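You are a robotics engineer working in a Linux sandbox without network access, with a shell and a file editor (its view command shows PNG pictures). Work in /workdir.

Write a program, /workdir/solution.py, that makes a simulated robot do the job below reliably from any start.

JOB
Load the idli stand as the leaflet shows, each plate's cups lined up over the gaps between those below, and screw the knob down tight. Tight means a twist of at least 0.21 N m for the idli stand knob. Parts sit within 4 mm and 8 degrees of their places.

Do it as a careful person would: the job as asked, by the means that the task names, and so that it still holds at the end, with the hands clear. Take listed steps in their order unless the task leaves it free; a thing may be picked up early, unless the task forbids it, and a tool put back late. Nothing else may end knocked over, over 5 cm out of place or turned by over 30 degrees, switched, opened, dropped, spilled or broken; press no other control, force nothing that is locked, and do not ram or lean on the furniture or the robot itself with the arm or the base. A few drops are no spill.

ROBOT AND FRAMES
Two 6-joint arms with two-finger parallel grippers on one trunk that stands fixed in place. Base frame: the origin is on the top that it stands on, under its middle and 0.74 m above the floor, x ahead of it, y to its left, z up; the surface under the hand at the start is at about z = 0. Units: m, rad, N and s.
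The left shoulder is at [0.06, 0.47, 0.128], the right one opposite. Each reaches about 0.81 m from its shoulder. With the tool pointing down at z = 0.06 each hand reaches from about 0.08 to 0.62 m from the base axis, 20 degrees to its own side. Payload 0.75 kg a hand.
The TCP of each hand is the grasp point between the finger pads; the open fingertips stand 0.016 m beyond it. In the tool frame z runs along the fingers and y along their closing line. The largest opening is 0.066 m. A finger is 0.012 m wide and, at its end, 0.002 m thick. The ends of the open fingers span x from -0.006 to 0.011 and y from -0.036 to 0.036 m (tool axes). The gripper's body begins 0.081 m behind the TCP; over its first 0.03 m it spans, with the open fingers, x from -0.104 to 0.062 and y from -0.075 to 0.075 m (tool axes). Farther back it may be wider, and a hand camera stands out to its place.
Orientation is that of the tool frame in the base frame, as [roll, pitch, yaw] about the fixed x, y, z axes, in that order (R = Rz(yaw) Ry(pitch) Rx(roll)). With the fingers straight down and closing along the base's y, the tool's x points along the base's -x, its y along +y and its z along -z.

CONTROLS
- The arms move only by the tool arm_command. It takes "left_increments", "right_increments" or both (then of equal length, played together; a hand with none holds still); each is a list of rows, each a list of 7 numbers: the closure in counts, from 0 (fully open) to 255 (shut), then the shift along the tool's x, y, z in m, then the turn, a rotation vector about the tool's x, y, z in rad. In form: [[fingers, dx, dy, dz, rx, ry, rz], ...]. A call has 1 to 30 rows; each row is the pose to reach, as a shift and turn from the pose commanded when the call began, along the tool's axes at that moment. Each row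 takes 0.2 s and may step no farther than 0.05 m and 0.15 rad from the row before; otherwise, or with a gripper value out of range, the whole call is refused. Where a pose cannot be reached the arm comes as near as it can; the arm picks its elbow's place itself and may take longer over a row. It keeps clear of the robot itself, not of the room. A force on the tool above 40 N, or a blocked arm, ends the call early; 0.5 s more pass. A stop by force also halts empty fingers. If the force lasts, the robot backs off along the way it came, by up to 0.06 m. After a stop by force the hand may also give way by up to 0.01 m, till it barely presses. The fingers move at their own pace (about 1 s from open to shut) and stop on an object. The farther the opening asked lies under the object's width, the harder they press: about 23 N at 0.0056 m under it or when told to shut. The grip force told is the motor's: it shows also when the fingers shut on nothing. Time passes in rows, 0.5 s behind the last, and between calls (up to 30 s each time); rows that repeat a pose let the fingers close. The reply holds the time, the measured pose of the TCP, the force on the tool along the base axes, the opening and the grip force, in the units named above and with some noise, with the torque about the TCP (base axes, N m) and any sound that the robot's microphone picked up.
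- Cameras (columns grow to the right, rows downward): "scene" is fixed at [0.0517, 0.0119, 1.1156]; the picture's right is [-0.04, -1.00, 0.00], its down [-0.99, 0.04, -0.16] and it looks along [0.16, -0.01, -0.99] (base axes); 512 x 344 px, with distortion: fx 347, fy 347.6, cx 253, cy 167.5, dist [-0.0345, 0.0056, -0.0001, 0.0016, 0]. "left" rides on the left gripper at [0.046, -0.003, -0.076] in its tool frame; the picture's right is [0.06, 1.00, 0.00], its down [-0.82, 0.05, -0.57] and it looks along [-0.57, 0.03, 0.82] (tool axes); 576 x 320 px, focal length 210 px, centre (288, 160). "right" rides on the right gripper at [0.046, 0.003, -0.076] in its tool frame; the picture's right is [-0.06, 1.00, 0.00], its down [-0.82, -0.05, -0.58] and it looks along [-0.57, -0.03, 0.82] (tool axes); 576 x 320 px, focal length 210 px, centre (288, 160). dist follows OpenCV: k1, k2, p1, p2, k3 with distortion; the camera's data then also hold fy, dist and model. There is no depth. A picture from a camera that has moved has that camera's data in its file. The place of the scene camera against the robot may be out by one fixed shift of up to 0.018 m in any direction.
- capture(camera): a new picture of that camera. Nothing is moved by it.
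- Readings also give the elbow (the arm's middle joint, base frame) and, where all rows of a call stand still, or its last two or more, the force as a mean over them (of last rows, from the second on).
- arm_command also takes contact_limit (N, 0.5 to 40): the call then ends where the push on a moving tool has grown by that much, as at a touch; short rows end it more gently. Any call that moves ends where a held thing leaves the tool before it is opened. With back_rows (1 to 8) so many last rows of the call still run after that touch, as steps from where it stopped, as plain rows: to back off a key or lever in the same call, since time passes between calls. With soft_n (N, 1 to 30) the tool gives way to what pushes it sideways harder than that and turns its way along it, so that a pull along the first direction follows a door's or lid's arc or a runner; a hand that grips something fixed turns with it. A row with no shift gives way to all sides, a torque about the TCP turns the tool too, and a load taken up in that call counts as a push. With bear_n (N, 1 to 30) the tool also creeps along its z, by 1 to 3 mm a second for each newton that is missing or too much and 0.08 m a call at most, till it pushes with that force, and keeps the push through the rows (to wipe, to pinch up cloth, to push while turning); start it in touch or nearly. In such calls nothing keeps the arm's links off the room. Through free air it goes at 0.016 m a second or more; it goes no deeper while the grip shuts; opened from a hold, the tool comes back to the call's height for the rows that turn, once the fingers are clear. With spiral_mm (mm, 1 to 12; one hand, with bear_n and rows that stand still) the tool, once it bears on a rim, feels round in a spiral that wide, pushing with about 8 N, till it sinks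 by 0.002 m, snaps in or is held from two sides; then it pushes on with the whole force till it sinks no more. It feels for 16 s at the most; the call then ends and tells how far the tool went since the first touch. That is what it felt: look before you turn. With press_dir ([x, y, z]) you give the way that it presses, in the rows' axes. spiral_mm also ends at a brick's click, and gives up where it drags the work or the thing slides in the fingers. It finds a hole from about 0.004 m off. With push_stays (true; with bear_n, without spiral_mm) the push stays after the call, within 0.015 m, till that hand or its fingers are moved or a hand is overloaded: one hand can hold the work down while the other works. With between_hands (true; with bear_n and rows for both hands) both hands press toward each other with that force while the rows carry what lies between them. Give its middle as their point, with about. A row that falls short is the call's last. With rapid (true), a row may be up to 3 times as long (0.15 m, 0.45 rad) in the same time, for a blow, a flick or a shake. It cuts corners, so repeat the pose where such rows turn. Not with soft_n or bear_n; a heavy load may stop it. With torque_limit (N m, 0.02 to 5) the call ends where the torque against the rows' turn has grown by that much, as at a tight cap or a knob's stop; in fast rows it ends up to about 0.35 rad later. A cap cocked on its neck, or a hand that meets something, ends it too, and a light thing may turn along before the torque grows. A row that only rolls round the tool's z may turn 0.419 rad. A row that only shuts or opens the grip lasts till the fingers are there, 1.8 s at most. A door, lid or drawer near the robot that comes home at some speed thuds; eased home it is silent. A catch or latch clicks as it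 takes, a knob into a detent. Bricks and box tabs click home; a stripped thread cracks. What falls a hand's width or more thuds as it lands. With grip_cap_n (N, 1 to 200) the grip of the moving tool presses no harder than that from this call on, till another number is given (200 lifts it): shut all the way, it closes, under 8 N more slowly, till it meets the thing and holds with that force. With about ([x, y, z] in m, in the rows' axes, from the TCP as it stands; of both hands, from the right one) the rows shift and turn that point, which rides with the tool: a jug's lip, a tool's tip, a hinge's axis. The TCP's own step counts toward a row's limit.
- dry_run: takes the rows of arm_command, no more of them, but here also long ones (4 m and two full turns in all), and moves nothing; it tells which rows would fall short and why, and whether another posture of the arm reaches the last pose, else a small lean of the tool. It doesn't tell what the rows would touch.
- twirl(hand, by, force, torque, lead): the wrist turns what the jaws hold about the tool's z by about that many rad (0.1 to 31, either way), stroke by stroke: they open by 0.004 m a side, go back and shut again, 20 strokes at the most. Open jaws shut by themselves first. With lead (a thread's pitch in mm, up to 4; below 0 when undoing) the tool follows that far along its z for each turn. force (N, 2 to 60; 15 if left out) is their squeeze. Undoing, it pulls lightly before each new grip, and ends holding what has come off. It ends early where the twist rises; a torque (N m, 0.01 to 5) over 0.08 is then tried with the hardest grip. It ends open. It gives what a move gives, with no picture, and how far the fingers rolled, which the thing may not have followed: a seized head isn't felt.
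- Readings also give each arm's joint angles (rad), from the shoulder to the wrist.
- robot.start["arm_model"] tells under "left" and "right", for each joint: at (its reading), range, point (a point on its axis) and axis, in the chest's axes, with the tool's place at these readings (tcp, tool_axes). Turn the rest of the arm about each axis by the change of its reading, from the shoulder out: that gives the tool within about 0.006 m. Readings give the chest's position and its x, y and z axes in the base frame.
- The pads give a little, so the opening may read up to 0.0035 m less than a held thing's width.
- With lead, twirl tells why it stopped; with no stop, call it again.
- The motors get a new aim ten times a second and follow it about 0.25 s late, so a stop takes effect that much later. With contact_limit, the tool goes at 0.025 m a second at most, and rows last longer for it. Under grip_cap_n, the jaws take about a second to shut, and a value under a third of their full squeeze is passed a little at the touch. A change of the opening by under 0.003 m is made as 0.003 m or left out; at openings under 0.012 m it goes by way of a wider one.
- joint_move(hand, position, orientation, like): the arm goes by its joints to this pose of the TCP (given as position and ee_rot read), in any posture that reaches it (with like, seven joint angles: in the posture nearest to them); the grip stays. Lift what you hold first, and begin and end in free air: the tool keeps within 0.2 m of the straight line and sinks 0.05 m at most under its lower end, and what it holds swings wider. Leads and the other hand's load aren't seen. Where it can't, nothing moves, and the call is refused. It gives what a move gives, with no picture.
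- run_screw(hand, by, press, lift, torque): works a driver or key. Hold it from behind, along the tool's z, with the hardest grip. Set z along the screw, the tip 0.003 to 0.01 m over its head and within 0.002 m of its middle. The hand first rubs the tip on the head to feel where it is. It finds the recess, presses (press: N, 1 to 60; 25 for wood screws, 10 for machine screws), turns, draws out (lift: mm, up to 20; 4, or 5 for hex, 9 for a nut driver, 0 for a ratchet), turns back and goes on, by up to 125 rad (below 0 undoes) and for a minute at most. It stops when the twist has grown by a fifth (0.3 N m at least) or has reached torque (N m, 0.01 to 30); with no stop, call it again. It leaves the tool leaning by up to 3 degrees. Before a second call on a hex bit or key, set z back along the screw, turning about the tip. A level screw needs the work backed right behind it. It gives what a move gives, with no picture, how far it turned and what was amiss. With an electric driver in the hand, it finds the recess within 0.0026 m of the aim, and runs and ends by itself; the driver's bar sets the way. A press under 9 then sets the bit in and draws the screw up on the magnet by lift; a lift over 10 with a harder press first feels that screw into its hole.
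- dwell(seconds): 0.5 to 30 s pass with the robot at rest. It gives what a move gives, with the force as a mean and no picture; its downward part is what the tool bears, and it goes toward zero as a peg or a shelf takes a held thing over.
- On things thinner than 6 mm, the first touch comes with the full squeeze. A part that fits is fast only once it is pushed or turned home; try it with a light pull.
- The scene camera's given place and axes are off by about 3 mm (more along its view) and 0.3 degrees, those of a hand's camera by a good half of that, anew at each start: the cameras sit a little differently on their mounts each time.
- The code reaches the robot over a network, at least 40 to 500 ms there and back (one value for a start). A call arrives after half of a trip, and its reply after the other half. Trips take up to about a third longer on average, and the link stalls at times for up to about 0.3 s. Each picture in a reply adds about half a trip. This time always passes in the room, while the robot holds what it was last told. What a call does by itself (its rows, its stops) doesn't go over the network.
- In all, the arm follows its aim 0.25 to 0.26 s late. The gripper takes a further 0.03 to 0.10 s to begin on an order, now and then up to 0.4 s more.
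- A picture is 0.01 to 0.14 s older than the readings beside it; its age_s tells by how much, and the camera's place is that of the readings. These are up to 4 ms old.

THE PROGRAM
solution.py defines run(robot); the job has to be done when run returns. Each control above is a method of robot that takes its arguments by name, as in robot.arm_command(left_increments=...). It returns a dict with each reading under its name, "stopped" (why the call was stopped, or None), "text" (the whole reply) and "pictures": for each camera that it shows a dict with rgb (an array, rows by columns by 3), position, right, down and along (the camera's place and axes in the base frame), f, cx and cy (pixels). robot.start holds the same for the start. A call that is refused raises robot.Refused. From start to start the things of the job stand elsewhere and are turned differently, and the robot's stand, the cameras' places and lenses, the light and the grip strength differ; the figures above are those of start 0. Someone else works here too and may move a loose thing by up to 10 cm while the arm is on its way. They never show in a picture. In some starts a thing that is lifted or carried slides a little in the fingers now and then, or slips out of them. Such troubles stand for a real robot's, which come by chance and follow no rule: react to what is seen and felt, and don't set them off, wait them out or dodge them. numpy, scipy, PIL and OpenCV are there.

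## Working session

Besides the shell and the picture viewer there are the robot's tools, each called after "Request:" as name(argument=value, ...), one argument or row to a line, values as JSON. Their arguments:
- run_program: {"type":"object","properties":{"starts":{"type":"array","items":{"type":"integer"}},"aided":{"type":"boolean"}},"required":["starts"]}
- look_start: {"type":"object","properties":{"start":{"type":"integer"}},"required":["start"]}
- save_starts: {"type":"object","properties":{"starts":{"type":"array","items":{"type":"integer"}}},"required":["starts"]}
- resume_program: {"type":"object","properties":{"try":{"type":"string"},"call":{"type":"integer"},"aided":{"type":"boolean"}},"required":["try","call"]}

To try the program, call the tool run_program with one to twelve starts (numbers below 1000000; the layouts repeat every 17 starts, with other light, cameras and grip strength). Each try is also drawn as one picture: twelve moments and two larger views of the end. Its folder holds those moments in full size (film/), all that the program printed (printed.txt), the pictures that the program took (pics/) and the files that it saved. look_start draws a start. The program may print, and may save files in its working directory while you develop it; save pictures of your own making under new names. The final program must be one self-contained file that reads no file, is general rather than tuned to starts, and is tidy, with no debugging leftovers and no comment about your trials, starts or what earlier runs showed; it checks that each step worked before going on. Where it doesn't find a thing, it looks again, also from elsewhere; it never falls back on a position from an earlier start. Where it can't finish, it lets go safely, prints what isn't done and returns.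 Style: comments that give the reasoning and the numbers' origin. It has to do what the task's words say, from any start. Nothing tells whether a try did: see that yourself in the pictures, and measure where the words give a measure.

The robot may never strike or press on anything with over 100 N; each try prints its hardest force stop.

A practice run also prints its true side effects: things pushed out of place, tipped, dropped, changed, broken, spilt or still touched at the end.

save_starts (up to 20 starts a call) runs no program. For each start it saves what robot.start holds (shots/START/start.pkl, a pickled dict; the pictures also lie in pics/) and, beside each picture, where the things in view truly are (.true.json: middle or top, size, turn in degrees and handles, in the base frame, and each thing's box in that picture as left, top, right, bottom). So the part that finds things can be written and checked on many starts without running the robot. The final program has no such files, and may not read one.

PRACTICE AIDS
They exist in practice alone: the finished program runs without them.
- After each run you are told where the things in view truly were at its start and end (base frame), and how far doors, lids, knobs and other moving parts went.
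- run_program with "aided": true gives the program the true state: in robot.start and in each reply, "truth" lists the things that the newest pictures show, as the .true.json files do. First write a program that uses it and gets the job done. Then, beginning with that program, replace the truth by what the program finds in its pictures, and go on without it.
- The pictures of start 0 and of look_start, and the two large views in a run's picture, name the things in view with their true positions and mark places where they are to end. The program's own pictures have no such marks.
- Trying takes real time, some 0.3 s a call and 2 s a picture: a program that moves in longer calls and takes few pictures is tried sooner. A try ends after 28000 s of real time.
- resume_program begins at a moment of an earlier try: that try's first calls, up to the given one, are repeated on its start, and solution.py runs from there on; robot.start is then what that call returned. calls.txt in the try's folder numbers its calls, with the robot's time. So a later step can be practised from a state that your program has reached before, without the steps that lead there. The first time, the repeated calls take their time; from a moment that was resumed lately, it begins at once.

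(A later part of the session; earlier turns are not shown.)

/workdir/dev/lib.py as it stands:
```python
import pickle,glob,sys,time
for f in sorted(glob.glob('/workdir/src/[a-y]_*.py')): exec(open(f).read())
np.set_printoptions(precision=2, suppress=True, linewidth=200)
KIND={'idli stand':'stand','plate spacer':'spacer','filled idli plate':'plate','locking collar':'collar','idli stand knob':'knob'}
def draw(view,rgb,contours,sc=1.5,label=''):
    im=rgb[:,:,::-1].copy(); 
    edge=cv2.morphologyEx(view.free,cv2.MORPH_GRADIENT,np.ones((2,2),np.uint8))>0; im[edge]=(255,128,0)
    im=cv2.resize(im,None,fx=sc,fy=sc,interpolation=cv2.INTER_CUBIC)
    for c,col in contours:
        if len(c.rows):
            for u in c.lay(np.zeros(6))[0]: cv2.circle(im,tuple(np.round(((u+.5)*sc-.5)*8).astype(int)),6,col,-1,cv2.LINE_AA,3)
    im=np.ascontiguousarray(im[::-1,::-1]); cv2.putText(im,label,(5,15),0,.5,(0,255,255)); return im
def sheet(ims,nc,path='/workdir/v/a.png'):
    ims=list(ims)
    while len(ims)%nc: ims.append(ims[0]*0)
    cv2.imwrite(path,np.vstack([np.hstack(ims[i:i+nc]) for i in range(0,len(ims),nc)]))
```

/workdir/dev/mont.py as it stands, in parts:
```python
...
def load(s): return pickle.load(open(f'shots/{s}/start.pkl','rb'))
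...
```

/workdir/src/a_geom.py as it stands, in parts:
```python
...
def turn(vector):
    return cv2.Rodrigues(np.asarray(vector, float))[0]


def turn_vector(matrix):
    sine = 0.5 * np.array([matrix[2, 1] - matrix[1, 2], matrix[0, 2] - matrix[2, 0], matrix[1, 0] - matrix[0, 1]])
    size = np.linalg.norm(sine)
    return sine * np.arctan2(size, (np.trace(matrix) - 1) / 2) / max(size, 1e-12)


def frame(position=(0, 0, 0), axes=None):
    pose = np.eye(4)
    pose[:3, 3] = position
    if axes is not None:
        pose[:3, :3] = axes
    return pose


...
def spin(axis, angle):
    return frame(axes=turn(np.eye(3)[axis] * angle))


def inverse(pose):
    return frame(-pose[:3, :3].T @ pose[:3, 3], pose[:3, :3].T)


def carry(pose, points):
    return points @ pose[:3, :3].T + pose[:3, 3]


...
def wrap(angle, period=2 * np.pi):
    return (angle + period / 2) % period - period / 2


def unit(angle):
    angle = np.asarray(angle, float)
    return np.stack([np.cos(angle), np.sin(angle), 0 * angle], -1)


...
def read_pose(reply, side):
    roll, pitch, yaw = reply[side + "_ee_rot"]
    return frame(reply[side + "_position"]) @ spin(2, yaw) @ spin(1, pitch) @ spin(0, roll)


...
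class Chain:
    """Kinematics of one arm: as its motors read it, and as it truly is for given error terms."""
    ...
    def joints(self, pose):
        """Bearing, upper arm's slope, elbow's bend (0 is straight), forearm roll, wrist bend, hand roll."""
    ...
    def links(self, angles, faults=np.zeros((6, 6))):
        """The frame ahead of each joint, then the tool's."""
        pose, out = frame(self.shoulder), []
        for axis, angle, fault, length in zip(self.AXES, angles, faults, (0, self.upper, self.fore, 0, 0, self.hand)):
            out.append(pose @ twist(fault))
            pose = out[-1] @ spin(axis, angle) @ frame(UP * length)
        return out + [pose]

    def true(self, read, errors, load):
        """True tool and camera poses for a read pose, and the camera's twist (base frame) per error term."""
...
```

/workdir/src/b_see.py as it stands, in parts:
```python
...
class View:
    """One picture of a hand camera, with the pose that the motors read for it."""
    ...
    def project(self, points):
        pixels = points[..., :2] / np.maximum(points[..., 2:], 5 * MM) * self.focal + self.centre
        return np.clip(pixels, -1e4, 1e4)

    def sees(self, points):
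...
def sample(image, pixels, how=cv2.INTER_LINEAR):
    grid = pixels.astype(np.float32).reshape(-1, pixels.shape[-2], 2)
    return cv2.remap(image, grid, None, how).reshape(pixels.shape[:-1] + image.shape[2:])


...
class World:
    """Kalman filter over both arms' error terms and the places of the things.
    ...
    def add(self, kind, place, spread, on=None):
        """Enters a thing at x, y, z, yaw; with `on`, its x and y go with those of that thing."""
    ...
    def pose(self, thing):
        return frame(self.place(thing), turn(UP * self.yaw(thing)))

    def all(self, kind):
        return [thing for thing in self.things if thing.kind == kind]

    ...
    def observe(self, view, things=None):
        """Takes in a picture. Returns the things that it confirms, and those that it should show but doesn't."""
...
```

View /workdir/start0/pics/000_scene.png

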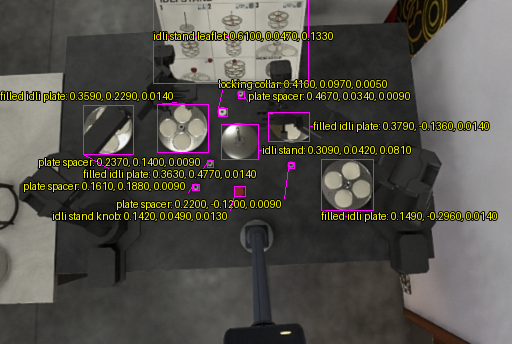

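```bash
cd /workdir; python dev/t10.py 006_start0; cat dev/sheet.py; python - <<'E'
import pickle,numpy as np
np.set_printoptions(precision=3,suppress=True,linewidth=200)
st=pickle.load(open('runs/006_start0/start.pkl','rb'))
print(st.keys())
for t in st['truth']: print(t)
E
```

```text
5.551115123125783e-16 0.3058480341607577 0.2999654313416798 0.19971807629756502
2.220446049250313e-16 0.3059110491629879 0.30001003316555935 0.1997200540756987
1.6125946044921875
stand [ 0.22 -0.27] -0.0 | spacer [ 1.05 -1.26] -0.0 | plate [ 0.85 -0.46] -0.2 | spacer [ 1.18 -0.69] -0.0 | plate [-0.08 -1.19] -0.4 | spacer [ 1.01 -0.09] -0.0 | plate [ 2.02 -0.04] 0.2 | spacer [ 0.13 -0.5 ] 0.0 | plate [-1.01 -0.96] 0.1 | collar [ 1.04 -1.12] -0.0 | knob [-0.39 -0.36] 0.0 | 
left joint [  5.01  -2.43  -0.15 -28.68   2.67  19.64] base [-0.69  1.01  0.72 -2.41  6.14  2.23] mount [ 0.4   0.78  0.53 -0.76  0.07  0.28] sag [-0.56 -6.05 -3.4   0.71] links [0.11 0.03 0.2  0.68 0.04 0.84]
right joint [  0.78  -9.25   7.16 -19.62   2.52 -35.18] base [-0.3  -0.15  0.5  -2.7   8.49  0.35] mount [-0.51 -0.08 -2.62  0.67  1.54  0.57] sag [-4.91  1.29  7.52 -0.83] links [0.14 0.17 0.21 0.94 0.14 0.09]
import sys,pickle,cv2,numpy as np
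run=sys.argv[1]; sc=float(sys.argv[2]); nc=int(sys.argv[3]); idx=eval(sys.argv[4])
log=pickle.load(open(f'runs/{run}/log.pkl','rb'))
ims=[]
for i in idx:
    name,c,r=log[i]
    im=r['pictures'][c]['rgb'][::-1,::-1,::-1] if c!='scene' else cv2.resize(r['pictures'][c]['rgb'][:,:,::-1],(576,320))
    im=cv2.resize(np.ascontiguousarray(im),None,fx=sc,fy=sc,interpolation=cv2.INTER_AREA if sc<1 else cv2.INTER_CUBIC)
    cv2.putText(im,f'{i} {c[0]} {name}',(5,15),0,0.5,(0,255,255),1); ims.append(im)
while len(ims)%nc: ims.append(ims[0]*0)
cv2.imwrite('v/a.png',np.vstack([np.hstack(ims[i:i+nc]) for i in range(0,len(ims),nc)]))
print(len(log))
dict_keys(['stopped', 'text', 'time', 'left_position', 'left_ee_rot', 'left_contact_force', 'left_ft_torque', 'left_width', 'left_finger_force', 'left_joint angles', 'left_elbow', 'right_position', 'right_ee_rot', 'right_contact_force', 'right_ft_torque', 'right_width', 'right_finger_force', 'right_joint angles', 'right_elbow', 'chest position', 'chest axes', 'truth', 'pictures', 'arm_model'])
{'name': 'idli stand', 'centre': [0.309, 0.042, 0.081], 'size': [0.12, 0.12, 0.162], 'yaw': -92.0, 'tilt': 0, 'foot_top_z': [0.0, 0.162]}
{'name': 'plate spacer', 'centre': [0.467, 0.034, 0.009], 'size': [0.019, 0.019, 0.017], 'yaw': 110.0, 'tilt': 0, 'foot_top_z': [0.0, 0.017]}
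{'name': 'filled idli plate', 'centre': [0.359, 0.229, 0.014], 'size': [0.166, 0.166, 0.027], 'yaw': -92.0, 'tilt': 0, 'foot_top_z': [0.0, 0.027]}
{'name': 'plate spacer', 'centre': [0.161, 0.188, 0.009], 'size': [0.019, 0.019, 0.017], 'yaw': 74.0, 'tilt': 0, 'foot_top_z': [0.0, 0.017]}
{'name': 'filled idli plate', 'centre': [0.379, -0.136, 0.014], 'size': [0.166, 0.166, 0.027], 'yaw': -8.0, 'tilt': 0, 'foot_top_z': [0.0, 0.027]}
{'name': 'plate spacer', 'centre': [0.237, 0.14, 0.009], 'size': [0.019, 0.019, 0.017], 'yaw': 112.0, 'tilt': 0, 'foot_top_z': [0.0, 0.017]}
{'name': 'filled idli plate', 'centre': [0.363, 0.477, 0.014], 'size': [0.166, 0.166, 0.027], 'yaw': -77.0, 'tilt': 0, 'foot_top_z': [0.0, 0.027]}
{'name': 'plate spacer', 'centre': [0.22, -0.12, 0.009], 'size': [0.019, 0.019, 0.017], 'yaw': -22.0, 'tilt': 0, 'foot_top_z': [0.0, 0.017]}
{'name': 'filled idli plate', 'centre': [0.149, -0.296, 0.014], 'size': [0.166, 0.166, 0.027], 'yaw': 160.0, 'tilt': 0, 'foot_top_z': [0.0, 0.027]}
{'name': 'locking collar', 'centre': [0.41, 0.097, 0.005], 'size': [0.028, 0.028, 0.009], 'yaw': 117.0, 'tilt': 0, 'foot_top_z': [0.0, 0.009]}
{'name': 'idli stand knob', 'centre': [0.142, 0.049, 0.013], 'size': [0.033, 0.033, 0.026], 'yaw': -66.0, 'tilt': 0, 'foot_top_z': [0.0, 0.026]}
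{'name': 'idli stand leaflet', 'centre': [0.61, 0.047, 0.133], 'size': [0.42, 0.193, 0.265], 'yaw': -91.0, 'tilt': 0, 'foot_top_z': [0.0, 0.265]}
```

```bash
cd /workdir; python dev/sheet.py 006_start0 0.9 3 "range(0,9)"
```

```text
51
```

View /workdir/v/a.png

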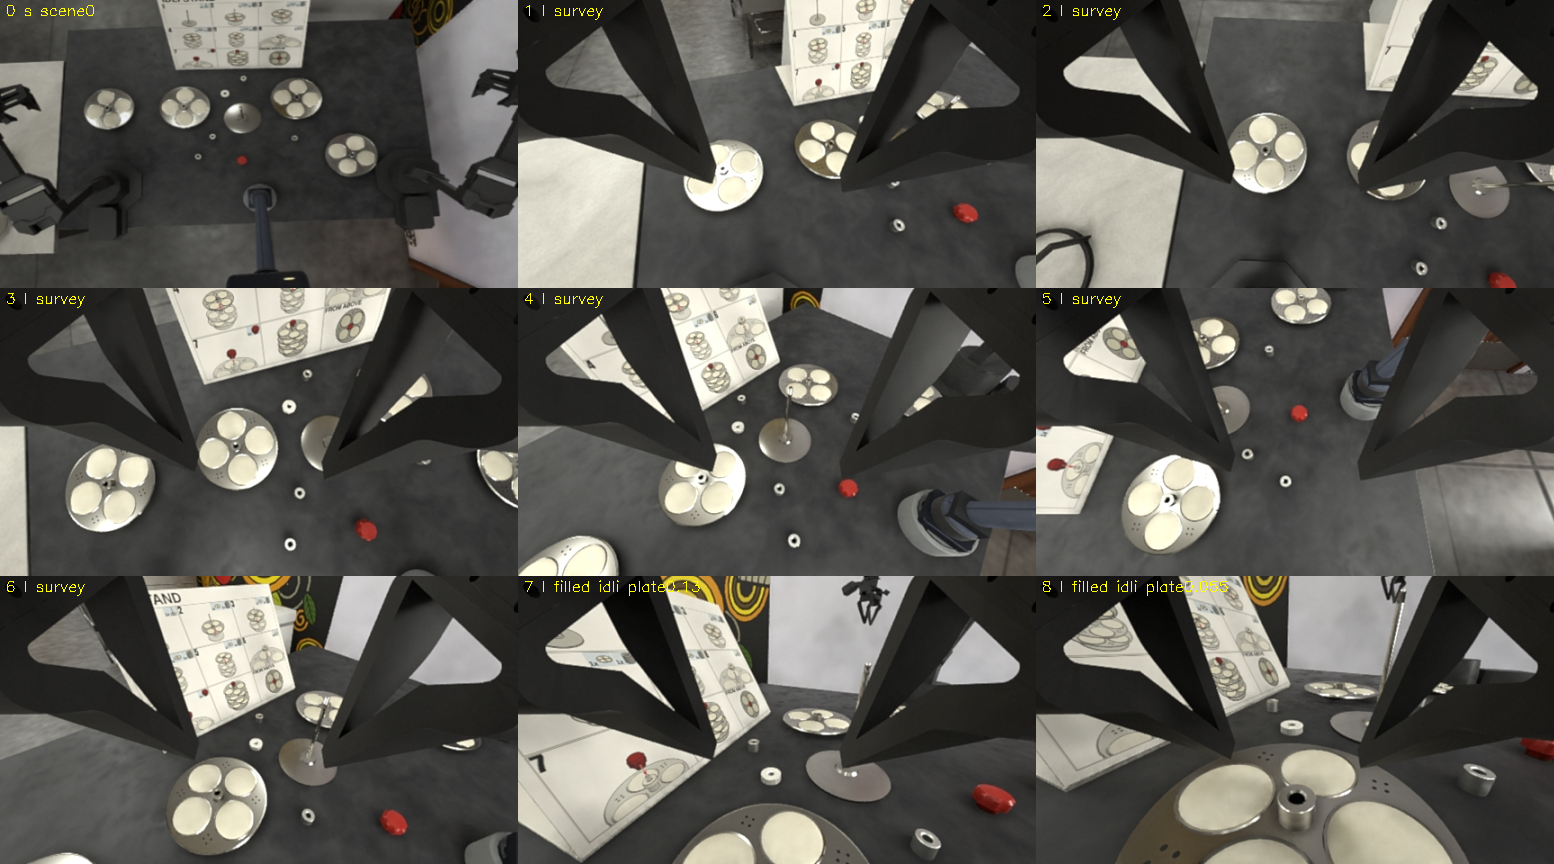

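```bash
cd /workdir; cat > dev/t11.py <<'E'
exec(open('dev/lib.py').read())
import json
for s in range(17):
    T={}
    for f in glob.glob(f'shots/{s}/pics/*.true.json'):
        d=json.load(open(f)); d=d['things'] if isinstance(d,dict) else d
        for t in d: T[(t['name'],tuple(t.get('centre',t.get('middle',[0]))))]=t
    st=[np.array(k[1][:2]) for k in T if k[0]=='idli stand'][0]
    def ds(n): return np.array(sorted(np.linalg.norm(np.array(k[1][:2])-st) for k in T if k[0]==n))*1e3
    sh=min(np.linalg.norm(st-[.06,y]) for y in(.47,-.47))
    lf=[T[k] for k in T if 'leaflet' in k[0]]
    small=[np.array(k[1][:2]) for k in T if k[0] in('plate spacer','locking collar','idli stand knob')]
    print(s,st,'sh %.3f'%sh,'P',ds('filled idli plate').round(),'S',ds('plate spacer').round(),'C',ds('locking collar').round(),'K',ds('idli stand knob').round(),'pole %.3f'%min(np.linalg.norm(p) for p in small),'maxx %.3f'%max(p[0] for p in small),[(l['centre'][:2],l['size'][1],l['yaw']) for l in lf], set(k[0] for k in T)-set(KIND)-{'idli stand leaflet'})
st=pickle.load(open('shots/0/start.pkl','rb'))
for s in('left','right'): print(Chain(st,s).joints(read_pose(st,s)),st[s+'_joint angles'])
E
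python dev/t11.py
```

```text
0 [0.31 0.04] sh 0.495 P [191. 194. 374. 438.] S [122. 158. 185. 208.] C [115.] K [167.] pole 0.150 maxx 0.467 [([0.61, 0.047], 0.193, -91.0)] set()
1 [ 0.3  -0.01] sh 0.521 P [203. 209. 368. 385.] S [134. 139. 182. 224.] C [183.] K [103.] pole 0.095 maxx 0.420 [([0.615, 0.086], 0.193, -91.0)] set()
2 [ 0.31 -0.01] sh 0.524 P [208. 217. 432. 445.] S [ 97. 116. 200. 206.] C [131.] K [142.] pole 0.116 maxx 0.265 [([0.609, -0.01], 0.193, -90.0)] set()
3 [ 0.26 -0.07] sh 0.449 P [195. 220. 394. 444.] S [135. 188. 211. 227.] C [162.] K [163.] pole 0.081 maxx 0.214 [([0.568, -0.072], 0.193, -90.0)] set()
4 [0.34 0.05] sh 0.505 P [188. 214. 389. 446.] S [111. 171. 174. 224.] C [225.] K [172.] pole 0.117 maxx 0.279 [([0.616, 0.034], 0.193, -91.0)] set()
5 [0.25 0.03] sh 0.475 P [209. 260. 280. 355.] S [105. 122. 179. 316.] C [175.] K [119.] pole 0.142 maxx 0.405 [([0.568, 0.015], 0.193, -89.0)] set()
6 [ 0.31 -0.01] sh 0.527 P [202. 223. 419. 434.] S [137. 163. 239. 288.] C [146.] K [169.] pole 0.148 maxx 0.466 [([0.616, -0.022], 0.193, -90.0)] set()
7 [ 0.32 -0.01] sh 0.530 P [195. 200. 420. 424.] S [146. 225. 238. 242.] C [131.] K [167.] pole 0.082 maxx 0.453 [([0.615, -0.016], 0.193, -91.0)] set()
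8 [ 0.34 -0.05] sh 0.502 P [197. 207. 381. 384.] S [129. 180. 247.] C [225.] K [118.] pole 0.120 maxx 0.246 [([0.609, -0.06], 0.193, -90.0)] set()
9 [0.37 0.02] sh 0.544 P [195. 204. 400. 436.] S [159. 181. 197.] C [135.] K [179.] pole 0.192 maxx 0.241 [([0.609, 0.033], 0.193, -89.0)] set()
10 [ 0.36 -0.01] sh 0.548 P [184. 190. 324. 362.] S [173. 224. 229. 303.] C [217.] K [170.] pole 0.178 maxx 0.252 [([0.615, -0.035], 0.193, -90.0)] set()
11 [ 0.31 -0.07] sh 0.476 P [186. 193. 330. 421.] S [146. 174. 217. 346.] C [186.] K [178.] pole 0.146 maxx 0.258 [([0.614, -0.048], 0.193, -91.0)] set()
12 [ 0.32 -0.06] sh 0.486 P [202. 213. 370. 388.] S [142. 170. 179. 372.] C [181.] K [147.] pole 0.161 maxx 0.392 [([0.609, -0.06], 0.193, -90.0)] set()
13 [ 0.31 -0.01] sh 0.524 P [176. 203. 386. 436.] S [107. 183. 240. 344.] C [154.] K [173.] pole 0.125 maxx 0.417 [([0.612, 0.013], 0.193, -89.0)] set()
14 [0.35 0.05] sh 0.511 P [173. 185. 377. 399.] S [144. 215. 215. 265.] C [235.] K [202.] pole 0.122 maxx 0.242 [([0.615, 0.022], 0.193, -90.0)] set()
15 [ 0.31 -0.  ] sh 0.532 P [214. 237. 312. 452.] S [105. 151. 260. 308.] C [161.] K [112.] pole 0.131 maxx 0.463 [([0.612, 0.009], 0.193, -90.0)] set()
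16 [ 0.32 -0.  ] sh 0.535 P [207. 212. 329. 351.] S [133. 148. 168. 220.] C [176.] K [182.] pole 0.164 maxx 0.445 [([0.609, -0.01], 0.193, -90.0)] set()
[-0.71  0.35  1.23  0.    1.58 -0.71] [0.714, 0.148, 0.0, 1.426, -0.002, 1.581, 0.71]
[1.07 0.61 0.66 0.   1.88 1.06] [1.066, 0.41, 0.0, 0.86, 0.002, 1.885, 1.063]
```

```bash
cd /workdir; cat > src/c_arm.py <<'E'


# ----------------------------------------------------------------- the arms
class Mishap(Exception):
    """A step did not work out. The job takes a fresh look and goes on from what it finds."""


class Arm:
    """Moves one hand to true poses. Commands and readings are in the motors' terms; the world translates."""

    FULL_OPENING = 0.066
    # How far a command must lead each joint before friction lets it follow: a
    # first guess, rad, which every small step then corrects.
    LEAD = np.array([0.002, 0.013, 0.005, 0.004, 0.004, 0.004])

    def __init__(self, robot, side, world):
        self.robot, self.side, self.world, self.chain = robot, side, world, world.chains[side]
        self.reply = robot.start
        self.opening = self.FULL_OPENING
        self.lead = {1: self.LEAD.copy(), -1: -self.LEAD}
        self.held = None     # the kind of part in the fingers
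        self.grip = None     # and its pose in the camera's frame
        self.aim = self.read
        self.regain()

    @property
    def read(self):
        return read_pose(self.reply, self.side)

    @property
    def width(self):
        return self.reply[self.side + "_width"]

    @property
    def load(self):
        return float(self.held == "plate")

    @property
    def tool(self):
        return self.world.true(self.side, self.read, self.load)[0]

    @property
    def camera(self):
        return self.world.true(self.side, self.read, self.load)[1]

    def to_read(self, tool):
        """The reading at which the tool truly has this pose."""
        read = tool
        for _ in range(4):
            read = read @ inverse(self.world.true(self.side, read, self.load)[0]) @ tool
        return read

    def regain(self):
        """Rows count from the commanded pose, which is unknown after a stop. An absolute move sets it anew."""
        self.aim = self.read
        try:
            self.reply = self.robot.joint_move(hand=self.side, position=self.reply[self.side + "_position"],
                                               orientation=self.reply[self.side + "_ee_rot"],
                                               like=self.reply[self.side + "_joint angles"])
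        except self.robot.Refused:
            pass     # then the reading is the best guess, good to about a centimetre

    def play(self, poses, **options):
        counts = int(round(255 * (1 - self.opening / self.FULL_OPENING)))
        for first in range(0, len(poses), 30):
            steps = [inverse(self.aim) @ pose for pose in poses[first:first + 30]]
            rows = [[counts, *map(float, step[:3, 3]), *map(float, turn_vector(step[:3, :3]))] for step in steps]
            self.reply = self.robot.arm_command(**{self.side + "_increments": rows}, **options)
            self.aim = self.aim @ steps[-1]
            # Friction leaves the tool up to 2 cm off its command; more means that it has fallen short.
            if self.reply["stopped"] or np.linalg.norm((self.read - self.aim)[:3, 3]) > 0.04:
                reason = self.reply["stopped"] or "it fell short"
                self.regain()
                raise Mishap(f"the {self.side} arm stopped: {reason}")

    def fingers(self, opening):
        self.opening = opening
        self.play([self.aim] * 3)

    def path(self, start, goal, stride, polar=False):
        """Rows from one pose to another: straight, or swung round the shoulder so as to keep clear of it."""
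        hub = frame(self.chain.shoulder)
        bearings = [polar * np.arctan2(*(pose[:3, 3] - self.chain.shoulder)[1::-1]) for pose in (start, goal)]
        first, last = (spin(2, -bearing) @ inverse(hub) @ pose for bearing, pose in zip(bearings, (start, goal)))
        shift, rotation = (last - first)[:3, 3], turn_vector(last[:3, :3] @ first[:3, :3].T)
        swing = bearings[1] - bearings[0]
        length = np.hypot(np.linalg.norm(shift), swing * max(first[0, 3], last[0, 3]))
        # The ends are eased, which makes the middle rows 1.57 times the mean; rows may turn 0.15 rad.
        count = int(1.57 * max(length / stride, (np.linalg.norm(rotation) + abs(swing)) / 0.14)) + 1
        return [hub @ spin(2, bearings[0] + share * swing)
                @ frame(first[:3, 3] + share * shift, turn(share * rotation) @ first[:3, :3])
                for share in (1 - np.cos(np.pi * np.arange(1, count + 1) / count)) / 2]

    def move(self, *tools, stride=0.035, polar=False):
        """Goes through true tool poses in free air, to within the centimetre or two that friction leaves."""
        poses = [self.aim]
        for tool in tools:
            poses += self.path(poses[-1], self.to_read(tool), stride, polar)
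        self.play(poses[1:] + poses[-1:])

    def step(self, tool):
        """One small, exact move: each joint is commanded past its goal by the lag that it showed last."""
        want, have, aim = (self.chain.joints(pose) for pose in (self.to_read(tool), self.read, self.aim))
        need = wrap(want - have)
        way = np.sign(need) * (abs(need) > 0.0006)     # less than this is the readings' grain
        command = np.where(way > 0, want + self.lead[1], np.where(way < 0, want + self.lead[-1], aim))
        goal = self.chain.links(command)[6]
        self.play(self.path(self.aim, goal, 0.02) + [goal])
        lag = wrap(command - self.chain.joints(self.read))
        for sign in (1, -1):
            # The bound keeps the lead from winding up against something that blocks the tool.
            self.lead[sign] = np.where(way == sign, np.clip(lag, -3 * self.LEAD, 3 * self.LEAD), self.lead[sign])

    def settle(self, tool, across=0.4 * MM, along=0.8 * MM, tries=8):
        """Steps until the tool is this near its goal sideways and in height. Tells whether it got there."""
        for _ in range(tries):
            self.step(tool)
            miss = (self.tool - tool)[:3, 3]
            if np.hypot(*miss[:2]) < across and abs(miss[2]) < along:
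                return True
        return False

    def look(self):
        picture = self.robot.capture(camera=self.side)["pictures"][self.side]
        view = View(picture, self.side, self.chain, self.width, self.load)
        if self.held:
            view.blinds.append((self.grip @ frame(UP * SHEET), RADIUS["plate"] + 3 * MM) if self.load else
                               (frame(carry(self.grip, UP * HEIGHT[self.held] / 2)), RADIUS[self.held] + 6 * MM))
        return view
E
python - <<'E'
import re
p='/workdir/src/b_see.py'; s=open(p).read()
print(s[:600])
E
cat > dev/t12.py <<'E'
exec(open('dev/lib.py').read())
log=pickle.load(open(f'runs/006_start0/log.pkl','rb')); st=pickle.load(open(f'runs/006_start0/start.pkl','rb'))
ims=[]
for c in ('left','right'):
    ch=Chain(st,c); print(ch.mount)
    P=[r for n,cc,r in log if cc==c]
    mx=np.max([np.sqrt(r['pictures'][c]['rgb'].mean(2)/255) for r in P],0)
    v=View(P[0]['pictures'][c],c,ch,0.066,0)
    ims.append(draw(v,np.dstack([mx*255]*3).astype(np.uint8),[],2.5))
sheet(ims,1)
E
python dev/t12.py
```

```text
# ----------------------------------------------------------------- pictures
# Corners of one finger in the tool frame: x, distance outward from its pad, z.
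FINGER = np.array([[-7, 0, 17], [7, 0, 17], [-7, 3, 17], [7, 3, 17], [-24, 0, -45], [24, 0, -45],
                   [-24, 17, -45], [24, 17, -45], [36, 0, -52], [36, 22, -52]]) * MM


class View:
    """One picture of a hand camera, with the pose that the motors read for it."""

    def __init__(self, picture, side, chain, width, load):
        self.side, self.load = side, load
        self.read = camera_pose(picture) @ inverse(chain.mo
[[ 0.06 -0.82 -0.57  0.04]
 [ 1.    0.05  0.04 -0.  ]
 [-0.   -0.58  0.82 -0.08]
 [ 0.    0.    0.    1.  ]]
[[-0.06 -0.82 -0.57  0.05]
 [ 1.   -0.05 -0.03  0.  ]
 [-0.   -0.58  0.82 -0.08]
 [ 0.    0.    0.    1.  ]]
```

View /workdir/v/a.png

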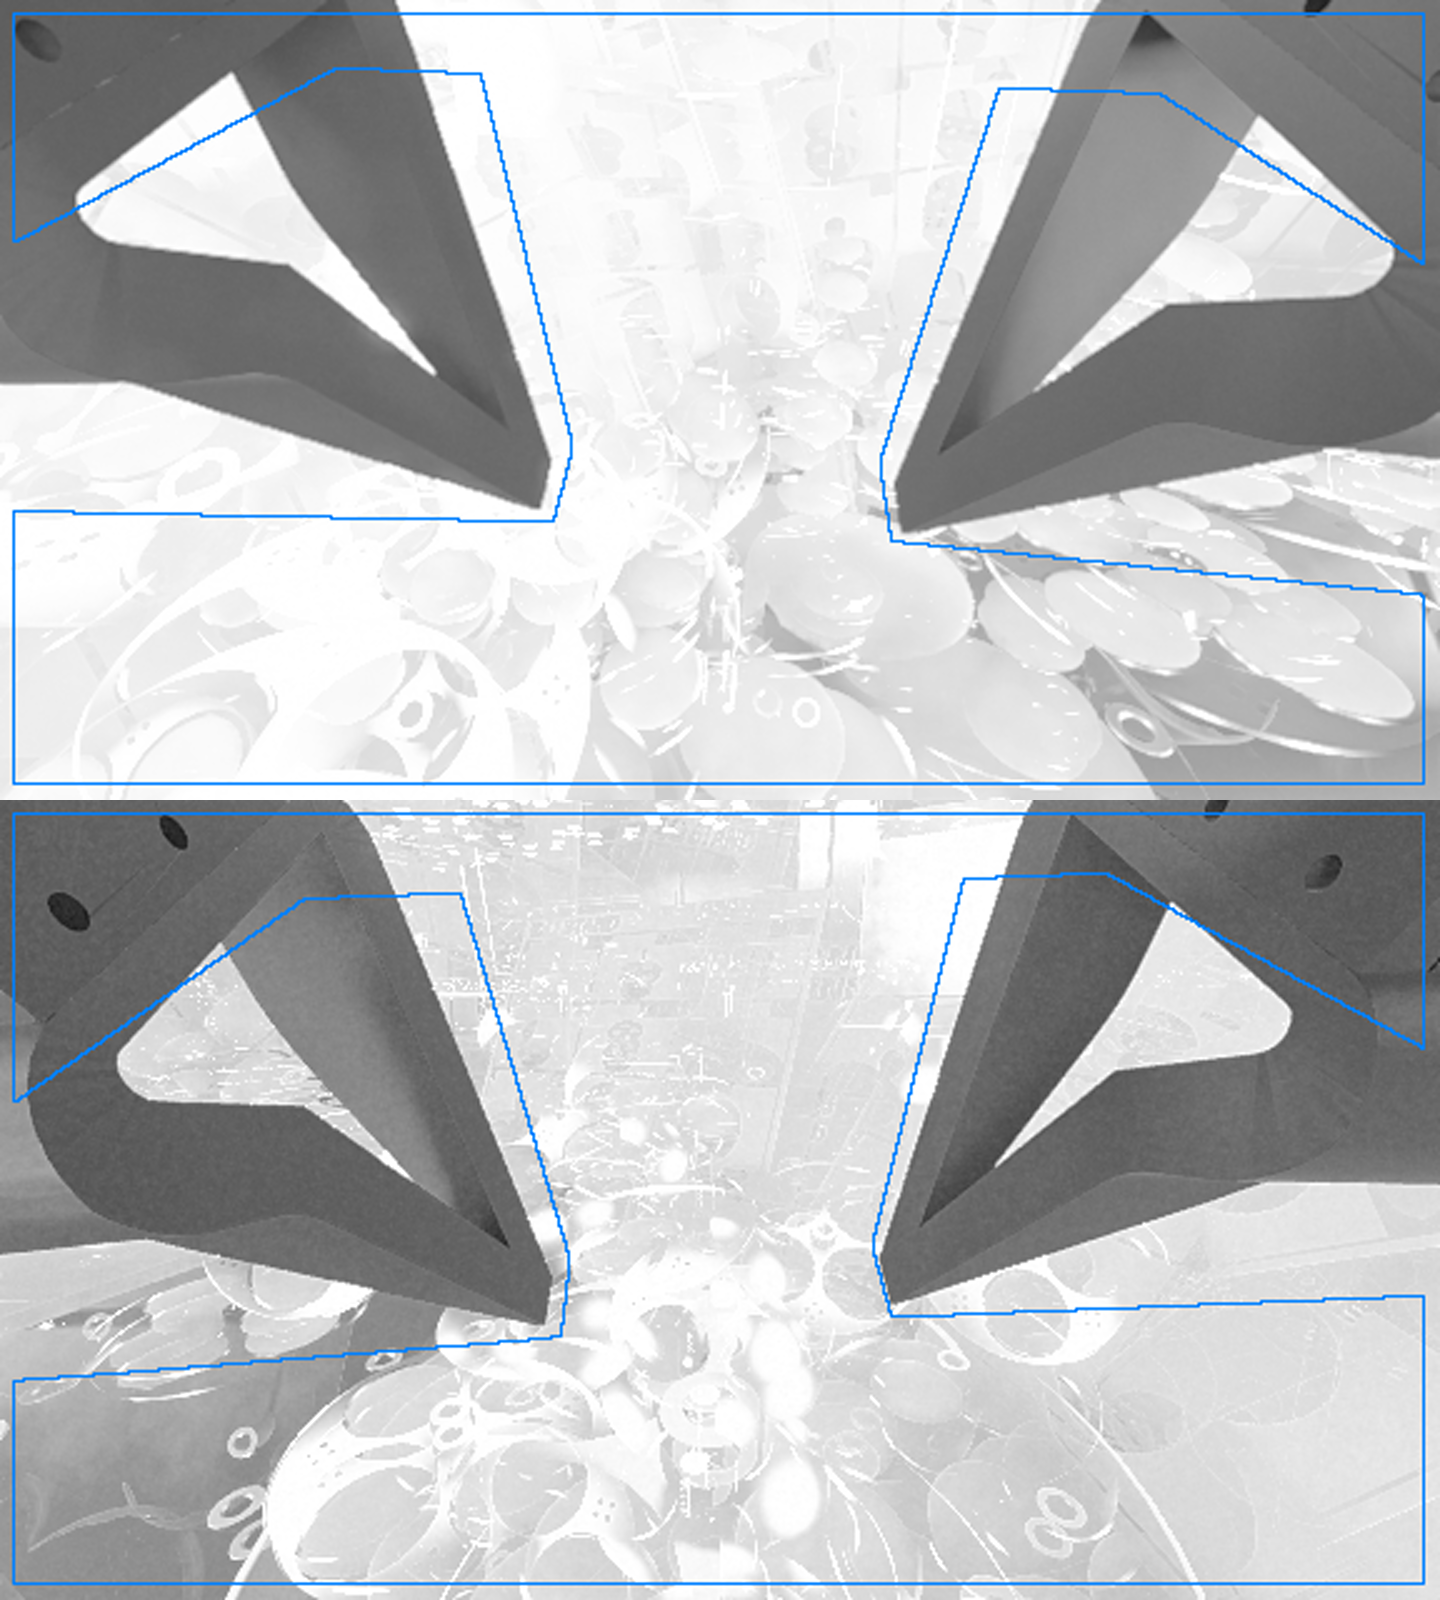

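```bash
cd /workdir; cat > dev/t13.py <<'E'
exec(open('dev/lib.py').read())
st=pickle.load(open(f'runs/006_start0/start.pkl','rb'))
for c,pts,y0 in (('left',[(397,0),(551,461),(542,511),(120,381),(0,383),(1100,0),(897,485),(903,533),(1290,448),(1440,457)],0),('right',[(365,830),(552,1280),(546,1325),(150,1240),(0,1255),(1020,830),(881,1258),(890,1308),(1260,1182),(1440,1185)],800)):
    m=Chain(st,c).mount
    for X,Y in pts:
        u=576-X/2.5; v=320-(Y-y0)/2.5
        d=m[:3,:3]@[(u-288)/210,(v-160)/210,1]; o=m[:3,3]
        out=[]
        for off in (0,0.002,0.015):
            y=np.sign(d[1])*(0.033+off); out.append((o+d*(y-o[1])/d[1])*1e3)
        print(c,X,Y,*out)
E
python dev/t13.py
```

```text
left 397 0 [-14.74  33.   -56.64] [-18.12  35.   -55.54] [-40.09  48.   -48.38]
left 551 461 [-1.52 33.   12.63] [-4.15 35.   17.67] [-21.22  48.    50.45]
left 542 511 [ 7.69 33.   14.9 ] [ 5.59 35.   20.07] [-8.08 48.   53.68]
left 120 381 [ 28.68  33.   -52.26] [ 27.77  35.   -50.91] [ 21.85  48.   -42.12]
left 0 383 [ 31.7   33.   -56.06] [ 30.96  35.   -54.93] [ 26.16  48.   -47.55]
left 1100 0 [-14.11 -33.   -58.05] [-17.93 -35.   -56.89] [-42.71 -48.   -49.31]
left 897 485 [ -1.46 -33.    14.76] [ -4.46 -35.    20.65] [-23.91 -48.    58.93]
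left 903 533 [  7.79 -33.    15.33] [  5.4  -35.    21.25] [-10.15 -48.    59.77]
left 1290 448 [ 28.13 -33.   -50.53] [ 27.05 -35.   -48.88] [ 20.07 -48.   -38.13]
left 1440 457 [ 31.59 -33.   -55.75] [ 30.74 -35.   -54.43] [ 25.22 -48.   -45.88]
right 365 830 [-11.6  33.  -57.5] [-15.52  35.   -56.15] [-41.05  48.   -47.35]
right 552 1280 [-0.83 33.   12.74] [-4.03 35.   18.89] [-24.77  48.    58.85]
right 546 1325 [ 8.09 33.   12.83] [ 5.5  35.   18.98] [-11.29  48.    58.98]
right 150 1240 [ 29.88  33.   -53.47] [ 28.78  35.   -51.84] [ 21.66  48.   -41.25]
right 0 1255 [ 33.44  33.   -58.22] [ 32.59  35.   -56.92] [ 27.04  48.   -48.44]
right 1020 830 [-18.14 -33.   -53.6 ] [-21.63 -35.   -52.3 ] [-44.33 -48.   -43.9 ]
right 881 1258 [ -5.38 -33.    19.76] [ -8.18 -35.    25.05] [-26.35 -48.    59.44]
right 890 1308 [  4.81 -33.    22.13] [  2.57 -35.    27.55] [-12.   -48.    62.79]
right 1260 1182 [ 27.24 -33.   -49.66] [ 26.22 -35.   -48.15] [ 19.59 -48.   -38.35]
right 1440 1185 [ 32.46 -33.   -56.3 ] [ 31.72 -35.   -55.15] [ 26.95 -48.   -47.7 ]
```

```bash
cd /workdir; python - <<'E'
p='src/b_see.py'; s=open(p).read()
a=s.index('FINGER = '); b=s.index('class View')
s=s[:a]+'''FINGER = np.array([[-4.5, 0, 16.5], [8, 0, 16.5], [-4.5, 3, 16.5], [8, 3, 16.5], [29, 0, -50], [27, 16, -45],
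                   [-18, 0, -66], [-18, 25, -66], [36, 0, -66], [36, 25, -60]]) * MM


'''+s[b:]
open(p,'w').write(s)
E
cat > src/d_find.py <<'E'


# ------------------------------------------------------------ finding things
class Chart:
    """A picture redrawn as seen from straight above, on a grid that covers what the hands can reach."""

    PITCH = 1.5 * MM
    X, Y = np.meshgrid(np.arange(-0.06, 0.64, PITCH), np.arange(-0.72, 0.72, PITCH))
    # The circles by which a part is found: its height, then each one's radius and whether it is brighter inside.
    RINGS = {"plate": (SHEET, [(CUP_RADIUS, 1)]),
             "stand": (FOOT, [(RADIUS["stand"], 1)]),
             "knob": (20 * MM, [(15.5 * MM, 1)]),
             "collar": (HEIGHT["collar"], [(RADIUS["collar"], 0.65), (BORE + CHAMFER / 2, -0.35)]),
             "spacer": (HEIGHT["spacer"], [(RADIUS["spacer"], 0.6), (BORE + CHAMFER / 2, -0.4)])}

    def __init__(self, view, camera, height, image):
        ground = np.dstack([self.X, self.Y, np.full_like(self.X, height)]).astype(np.float32)
        points = carry(inverse(camera).astype(np.float32), ground)
        self.image = sample(image, view.project(points))
        # Lower than about 35 degrees over the table, a spacer's bore no longer shows.
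        steep = np.hypot(self.X - camera[0, 3], self.Y - camera[1, 3]) < 1.45 * (camera[2, 3] - height)
        self.valid = (view.sees(points) & steep).astype(np.float32)

    @classmethod
    def place(cls, index):
        return np.array([cls.X.flat[index], cls.Y.flat[index], 0.0])

    @classmethod
    def within(cls, place, radius):
        return np.hypot(cls.X - place[0], cls.Y - place[1]) < radius

    def rings(self, rings):
        """At each cell: how strongly the rings about it are edges of the right sign, and how much of them is seen."""
        slopes = np.dstack([cv2.Sobel(self.image, -1, *order) for order in ((1, 0), (0, 1))]) / 8
        # An edge counts by its direction once it is clear of the grain: the steel is dim from one side, glaring from another.
        slopes *= (self.valid / (np.linalg.norm(slopes, axis=2) + 0.015))[..., None]
        half = int(max(radius for radius, _ in rings) / self.PITCH) + 4
        offsets = np.dstack(np.meshgrid(*[np.arange(-half, half + 1.0)] * 2))
        span = np.linalg.norm(offsets, axis=2)
        bands = [np.exp(-0.5 * ((span - radius / self.PITCH) / 0.9) ** 2) for radius, _ in rings]
        kernel = sum(weight * band / band.sum() for band, (_, weight) in zip(bands, rings))
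        score = sum(cv2.filter2D(slopes[..., k], -1, -kernel * offsets[..., k] / np.maximum(span, 1)) for k in (0, 1))
        return score, cv2.filter2D(self.valid, -1, abs(kernel))


def likeness(world, views, kind):
    """How much each cell looks like the middle of such a part over all views, from 0 to about 0.7, and its yaw."""
    height, rings = Chart.RINGS[kind]
    score, seen = np.sum([Chart(view, world.camera(view), height, view.red if kind == "knob" else view.gray).rings(rings)
                          for view in views], axis=0)
    if kind != "plate":
        return score / (seen + 0.5), np.zeros_like(score)
    # Four cups in a square. Before the camera is calibrated each may be some millimetres off.
    score, yaws = cv2.dilate(score, np.ones((3, 3), np.uint8)), np.arange(0, 90, 5) * DEG
    totals = []
    for yaw in yaws:
        cups = np.round(unit(yaw + np.arange(4) * QUARTER)[:, 1::-1] * CUP_RING / Chart.PITCH).astype(int)
        found, shown = (sum(np.roll(layer, cup, (0, 1)) for cup in cups) for layer in (score, seen))
        totals.append(found / np.maximum(shown + 0.5, 3.5))
    return np.max(totals, axis=0), yaws[np.argmax(totals, axis=0)]


def clutter(world, views):
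    """Cells that no view shows as bare table: the leaflet, the parts, and whatever is out of sight."""
    least = np.full(Chart.X.shape, np.inf)
    for view in views:
        chart = Chart(view, world.camera(view), 0.0, view.gray)
        table = np.percentile(chart.image[chart.valid > 0], 35)     # most of any view is the dark table
        least = np.minimum(least, np.where(chart.valid > 0, cv2.blur(chart.image, (5, 5)) / table, np.inf))
    return least
E
cat > dev/t14.py <<'E'
exec(open('dev/lib.py').read())
run=sys.argv[1]
log=pickle.load(open(f'runs/{run}/log.pkl','rb')); st=pickle.load(open(f'runs/{run}/start.pkl','rb'))
chains={s:Chain(st,s) for s in ('left','right')}
W=World(chains)
truth={tuple(t['centre']):t for n,c,r in log for t in r['truth'] if t['name'] in KIND}
def near(kind,p):
    t=min([t for t in truth.values() if KIND[t['name']]==kind],key=lambda t:np.linalg.norm(p[:2]-t['centre'][:2])); return (p[:2]-t['centre'][:2])*1e3,t['yaw']%90
views=[View(r['pictures'][c],c,chains[c],r['read'][c+'_width'],0) for n,c,r in log if n=='survey']
t0=time.time()
for i,v in enumerate(views):
    seen,miss=W.observe(v)
    sc,yaw=likeness(W,[v],'plate'); out=[]
    for k in range(3):
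        j=sc.argmax(); p=Chart.place(j); s=sc.flat[j]; sc[Chart.within(p,.12)]=0
        new=all(np.linalg.norm(W.place(t)-p)>.12 for t in W.things)
        out.append(f'{s:.2f} {near("plate",p)[0].round()} {yaw.flat[j]/DEG:.0f}/{near("plate",p)[1]}')
        if new and s>.35:
            t=W.add('plate',[*p,yaw.flat[j]],[.02,.02,1e-4,.08]); ok=W.observe(v,[t])[0]; out[-1]+=' NEW '+str(bool(ok))
            if not ok: W.things.remove(t)
    print(i,len(seen),len(miss),out)
print(time.time()-t0)
for kind,n in (('stand',1),('knob',1),('collar',1),('spacer',4)):
    sc,_=likeness(W,views,kind); out=[]
    for t in W.things: sc[Chart.within(W.place(t),RADIUS[t.kind]+RADIUS[kind]-.005)]=0
    for k in range(n+2):
        j=sc.argmax(); p=Chart.place(j); s=sc.flat[j]; sc[Chart.within(p,2*RADIUS[kind])]=0
        out.append(f'{s:.2f} {near(kind,p)[0].round() if k<n else p[:2]}')
        if k<n: W.add(kind,[*p,0],[.004,.004,1e-4,.01])
    print(kind,out)
print(time.time()-t0)
c=clutter(W,views)
cov=sum(Chart(v,W.camera(v),0,v.gray).valid for v in views)
im=np.vstack([np.clip(np.nan_to_num(c,posinf=0)*100,0,255).T[::-1,::-1],np.clip(cov*40,0,255).T[::-1,::-1]]).astype(np.uint8)
cv2.imwrite('v/a.png',im)
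E
python dev/t14.py 006_start9;python dev/t14.py 006_start12; python dev/t14.py 006_start0
```

```text
0 0 0 ['0.66 [  1. -11.] 5/8.0 NEW True', '0.55 [ 7. -3.] 25/26.0 NEW True', '0.19 [160. -47.] 45/8.0']
1 1 0 ['0.59 [-5. -3.] 25/26.0', '0.14 [-143.  180.] 50/73.0', '0.14 [20. 67.] 25/8.0']
2 2 0 ['0.59 [-2. -2.] 25/26.0', '0.37 [-2. -5.] 10/8.0', '0.18 [233.  96.] 15/73.0']
3 1 0 ['0.60 [-7. -7.] 75/73.0 NEW True', '0.26 [-16.  -6.] 80/8.0', '0.19 [ 158. -188.] 40/8.0']
4 2 0 ['0.61 [-7. -3.] 75/73.0', '0.31 [-4. -5.] 10/8.0', '0.17 [ 11. -80.] 55/26.0']
5 1 0 ['0.55 [-2. -3.] 5/8.0', '0.20 [ 10. 170.] 25/73.0', '0.16 [ 167. -162.] 75/8.0']
6 0 0 ['0.62 [ -3. -24.] 65/64.0 NEW True', '0.19 [214.   8.] 40/73.0', '0.18 [ 43. -90.] 80/73.0']
7 1 0 ['0.66 [ 3. -3.] 65/64.0', '0.16 [ 153. -156.] 35/64.0', '0.15 [-122.  201.] 40/73.0']
8 2 0 ['0.59 [2. 2.] 75/73.0', '0.49 [3. 0.] 65/64.0', '0.20 [262.   3.] 70/73.0']
9 2 0 ['0.42 [3. 0.] 65/64.0', '0.32 [2. 9.] 10/8.0', '0.29 [-7.  3.] 65/73.0']
10 1 0 ['0.20 [  2. -13.] 15/73.0', '0.18 [-50. -60.] 0/8.0', '0.15 [-334.  195.] 15/73.0']
11 1 0 ['0.20 [4. 9.] 70/73.0', '0.19 [ -8. 165.] 40/73.0', '0.19 [233.  81.] 35/73.0']
2.2516355514526367
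stand ['0.65 [4. 4.]', '0.19 [ 0.57 -0.09]', '0.18 [-0.01  0.  ]']
knob ['0.69 [2. 5.]', '0.25 [ 0.61 -0.59]', '0.21 [ 0.58 -0.59]']
collar ['0.78 [2. 3.]', '0.26 [0.24 0.11]', '0.25 [0.52 0.24]']
spacer ['0.74 [1. 4.]', '0.73 [2. 3.]', '0.68 [0. 5.]', '0.68 [0. 4.]', '0.27 [ 0.6  -0.62]', '0.24 [ 0.57 -0.59]']
6.626524448394775
0 0 0 ['0.71 [-3. 19.] 15/10.0 NEW True', '0.41 [-4. 36.] 15/8.0 NEW True', '0.19 [163.   6.] 45/8.0']
1 1 0 ['0.59 [2. 3.] 15/10.0', '0.17 [296. 240.] 45/10.0', '0.16 [-48. 228.] 50/10.0']
2 2 0 ['0.65 [5. 3.] 10/8.0', '0.33 [2. 4.] 15/10.0', '0.18 [163.  81.] 35/76.0']
3 1 0 ['0.44 [4. 3.] 10/8.0', '0.40 [5. 9.] 75/76.0 NEW False', '0.21 [ 63. -45.] 0/10.0']
4 2 0 ['0.47 [4. 2.] 10/8.0', '0.42 [5. 1.] 10/10.0', '0.20 [-64.  62.] 20/76.0']
5 1 0 ['0.68 [4. 0.] 5/8.0', '0.17 [179. -97.] 50/8.0', '0.14 [-215.  183.] 75/76.0']
6 0 0 ['0.62 [-15.  -2.] 0/89.0 NEW True', '0.25 [-13.  -7.] 65/76.0', '0.18 [136.  53.] 40/76.0']
7 1 0 ['0.65 [ 5. -2.] 0/89.0', '0.14 [ 43. -66.] 75/76.0', '0.13 [205. -30.] 45/76.0']
8 1 0 ['0.68 [ 7. -3.] 75/76.0 NEW True', '0.66 [ 6. -0.] 0/89.0', '0.19 [173. -40.] 45/76.0']
9 2 0 ['0.47 [ 5. -1.] 75/76.0', '0.28 [ 1. 11.] 0/8.0', '0.22 [-100.  170.] 80/76.0']
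10 2 0 ['0.61 [5. 0.] 75/76.0', '0.29 [-1.  9.] 15/8.0', '0.23 [169.  29.] 40/76.0']
11 2 0 ['0.31 [ 4. -1.] 75/76.0', '0.22 [ -37. -163.] 15/8.0', '0.17 [167. 168.] 40/76.0']
2.181889057159424
stand ['0.66 [4. 3.]', '0.28 [-0.  0.]', '0.22 [ 0.57 -0.13]']
knob ['0.65 [5. 6.]', '0.21 [ 0.59 -0.66]', '0.18 [ 0.57 -0.18]']
collar ['0.76 [5. 1.]', '0.33 [ 0.4  -0.42]', '0.29 [ 0.53 -0.26]']
spacer ['0.68 [6. 2.]', '0.58 [5. 2.]', '0.57 [5. 3.]', '0.55 [7. 3.]', '0.22 [ 0.52 -0.26]', '0.20 [-0.01  0.03]']
6.515478849411011
0 0 0 ['0.69 [ 6. 17.] 0/88.0 NEW True', '0.18 [-3.  7.] 10/13.0', '0.18 [228. -43.] 0/88.0']
1 0 0 ['0.50 [2. 7.] 15/13.0 NEW True', '0.17 [241. -12.] 45/88.0', '0.16 [24. 86.] 30/88.0']
2 2 0 ['0.53 [ 3. -1.] 0/88.0', '0.49 [ 3. -0.] 15/13.0', '0.20 [164.  28.] 15/82.0']
3 1 0 ['0.65 [-1. -4.] 80/82.0 NEW True', '0.29 [-6. -4.] 80/88.0', '0.24 [187. 193.] 40/82.0']
4 2 0 ['0.48 [-2. -4.] 80/82.0', '0.40 [-2.  2.] 70/70.0 NEW False', '0.27 [ 1. -3.] 0/88.0']
5 2 0 ['0.60 [ 1. -3.] 0/88.0', '0.23 [-28.  83.] 60/82.0', '0.17 [185. 193.] 45/82.0']
6 0 0 ['0.46 [ 6. 12.] 70/70.0 NEW True', '0.17 [ 91. -25.] 20/82.0', '0.15 [206.  32.] 25/82.0']
7 1 0 ['0.22 [6. 3.] 75/70.0', '0.14 [ 142. -445.] 10/82.0', '0.12 [  10. -145.] 60/70.0']
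8 2 0 ['0.43 [ 2. -1.] 80/82.0', '0.35 [ 1. -3.] 70/70.0', '0.19 [190.  31.] 45/82.0']
9 1 0 ['0.37 [3. 5.] 0/88.0', '0.22 [-5.  5.] 75/82.0', '0.20 [-82. 157.] 15/82.0']
10 1 0 ['0.64 [-0. -1.] 70/70.0', '0.37 [1. 2.] 85/88.0', '0.22 [ -35. -139.] 35/88.0']
11 1 0 ['0.21 [-4.  8.] 80/82.0', '0.20 [190.  31.] 30/82.0', '0.16 [121. 155.] 40/82.0']
2.1943137645721436
stand ['0.63 [2. 1.]', '0.20 [ 0.57 -0.1 ]', '0.19 [ 0.1  -0.45]']
knob ['0.64 [1. 2.]', '0.24 [ 0.59 -0.62]', '0.23 [0.58 0.17]']
collar ['0.71 [3. 2.]', '0.34 [0.24 0.14]', '0.28 [0.53 0.25]']
spacer ['0.73 [1. 1.]', '0.71 [3. 1.]', '0.71 [ 3. -1.]', '0.65 [3. 2.]', '0.26 [ 0.57 -0.59]', '0.25 [ 0.63 -0.59]']
6.391179800033569
```

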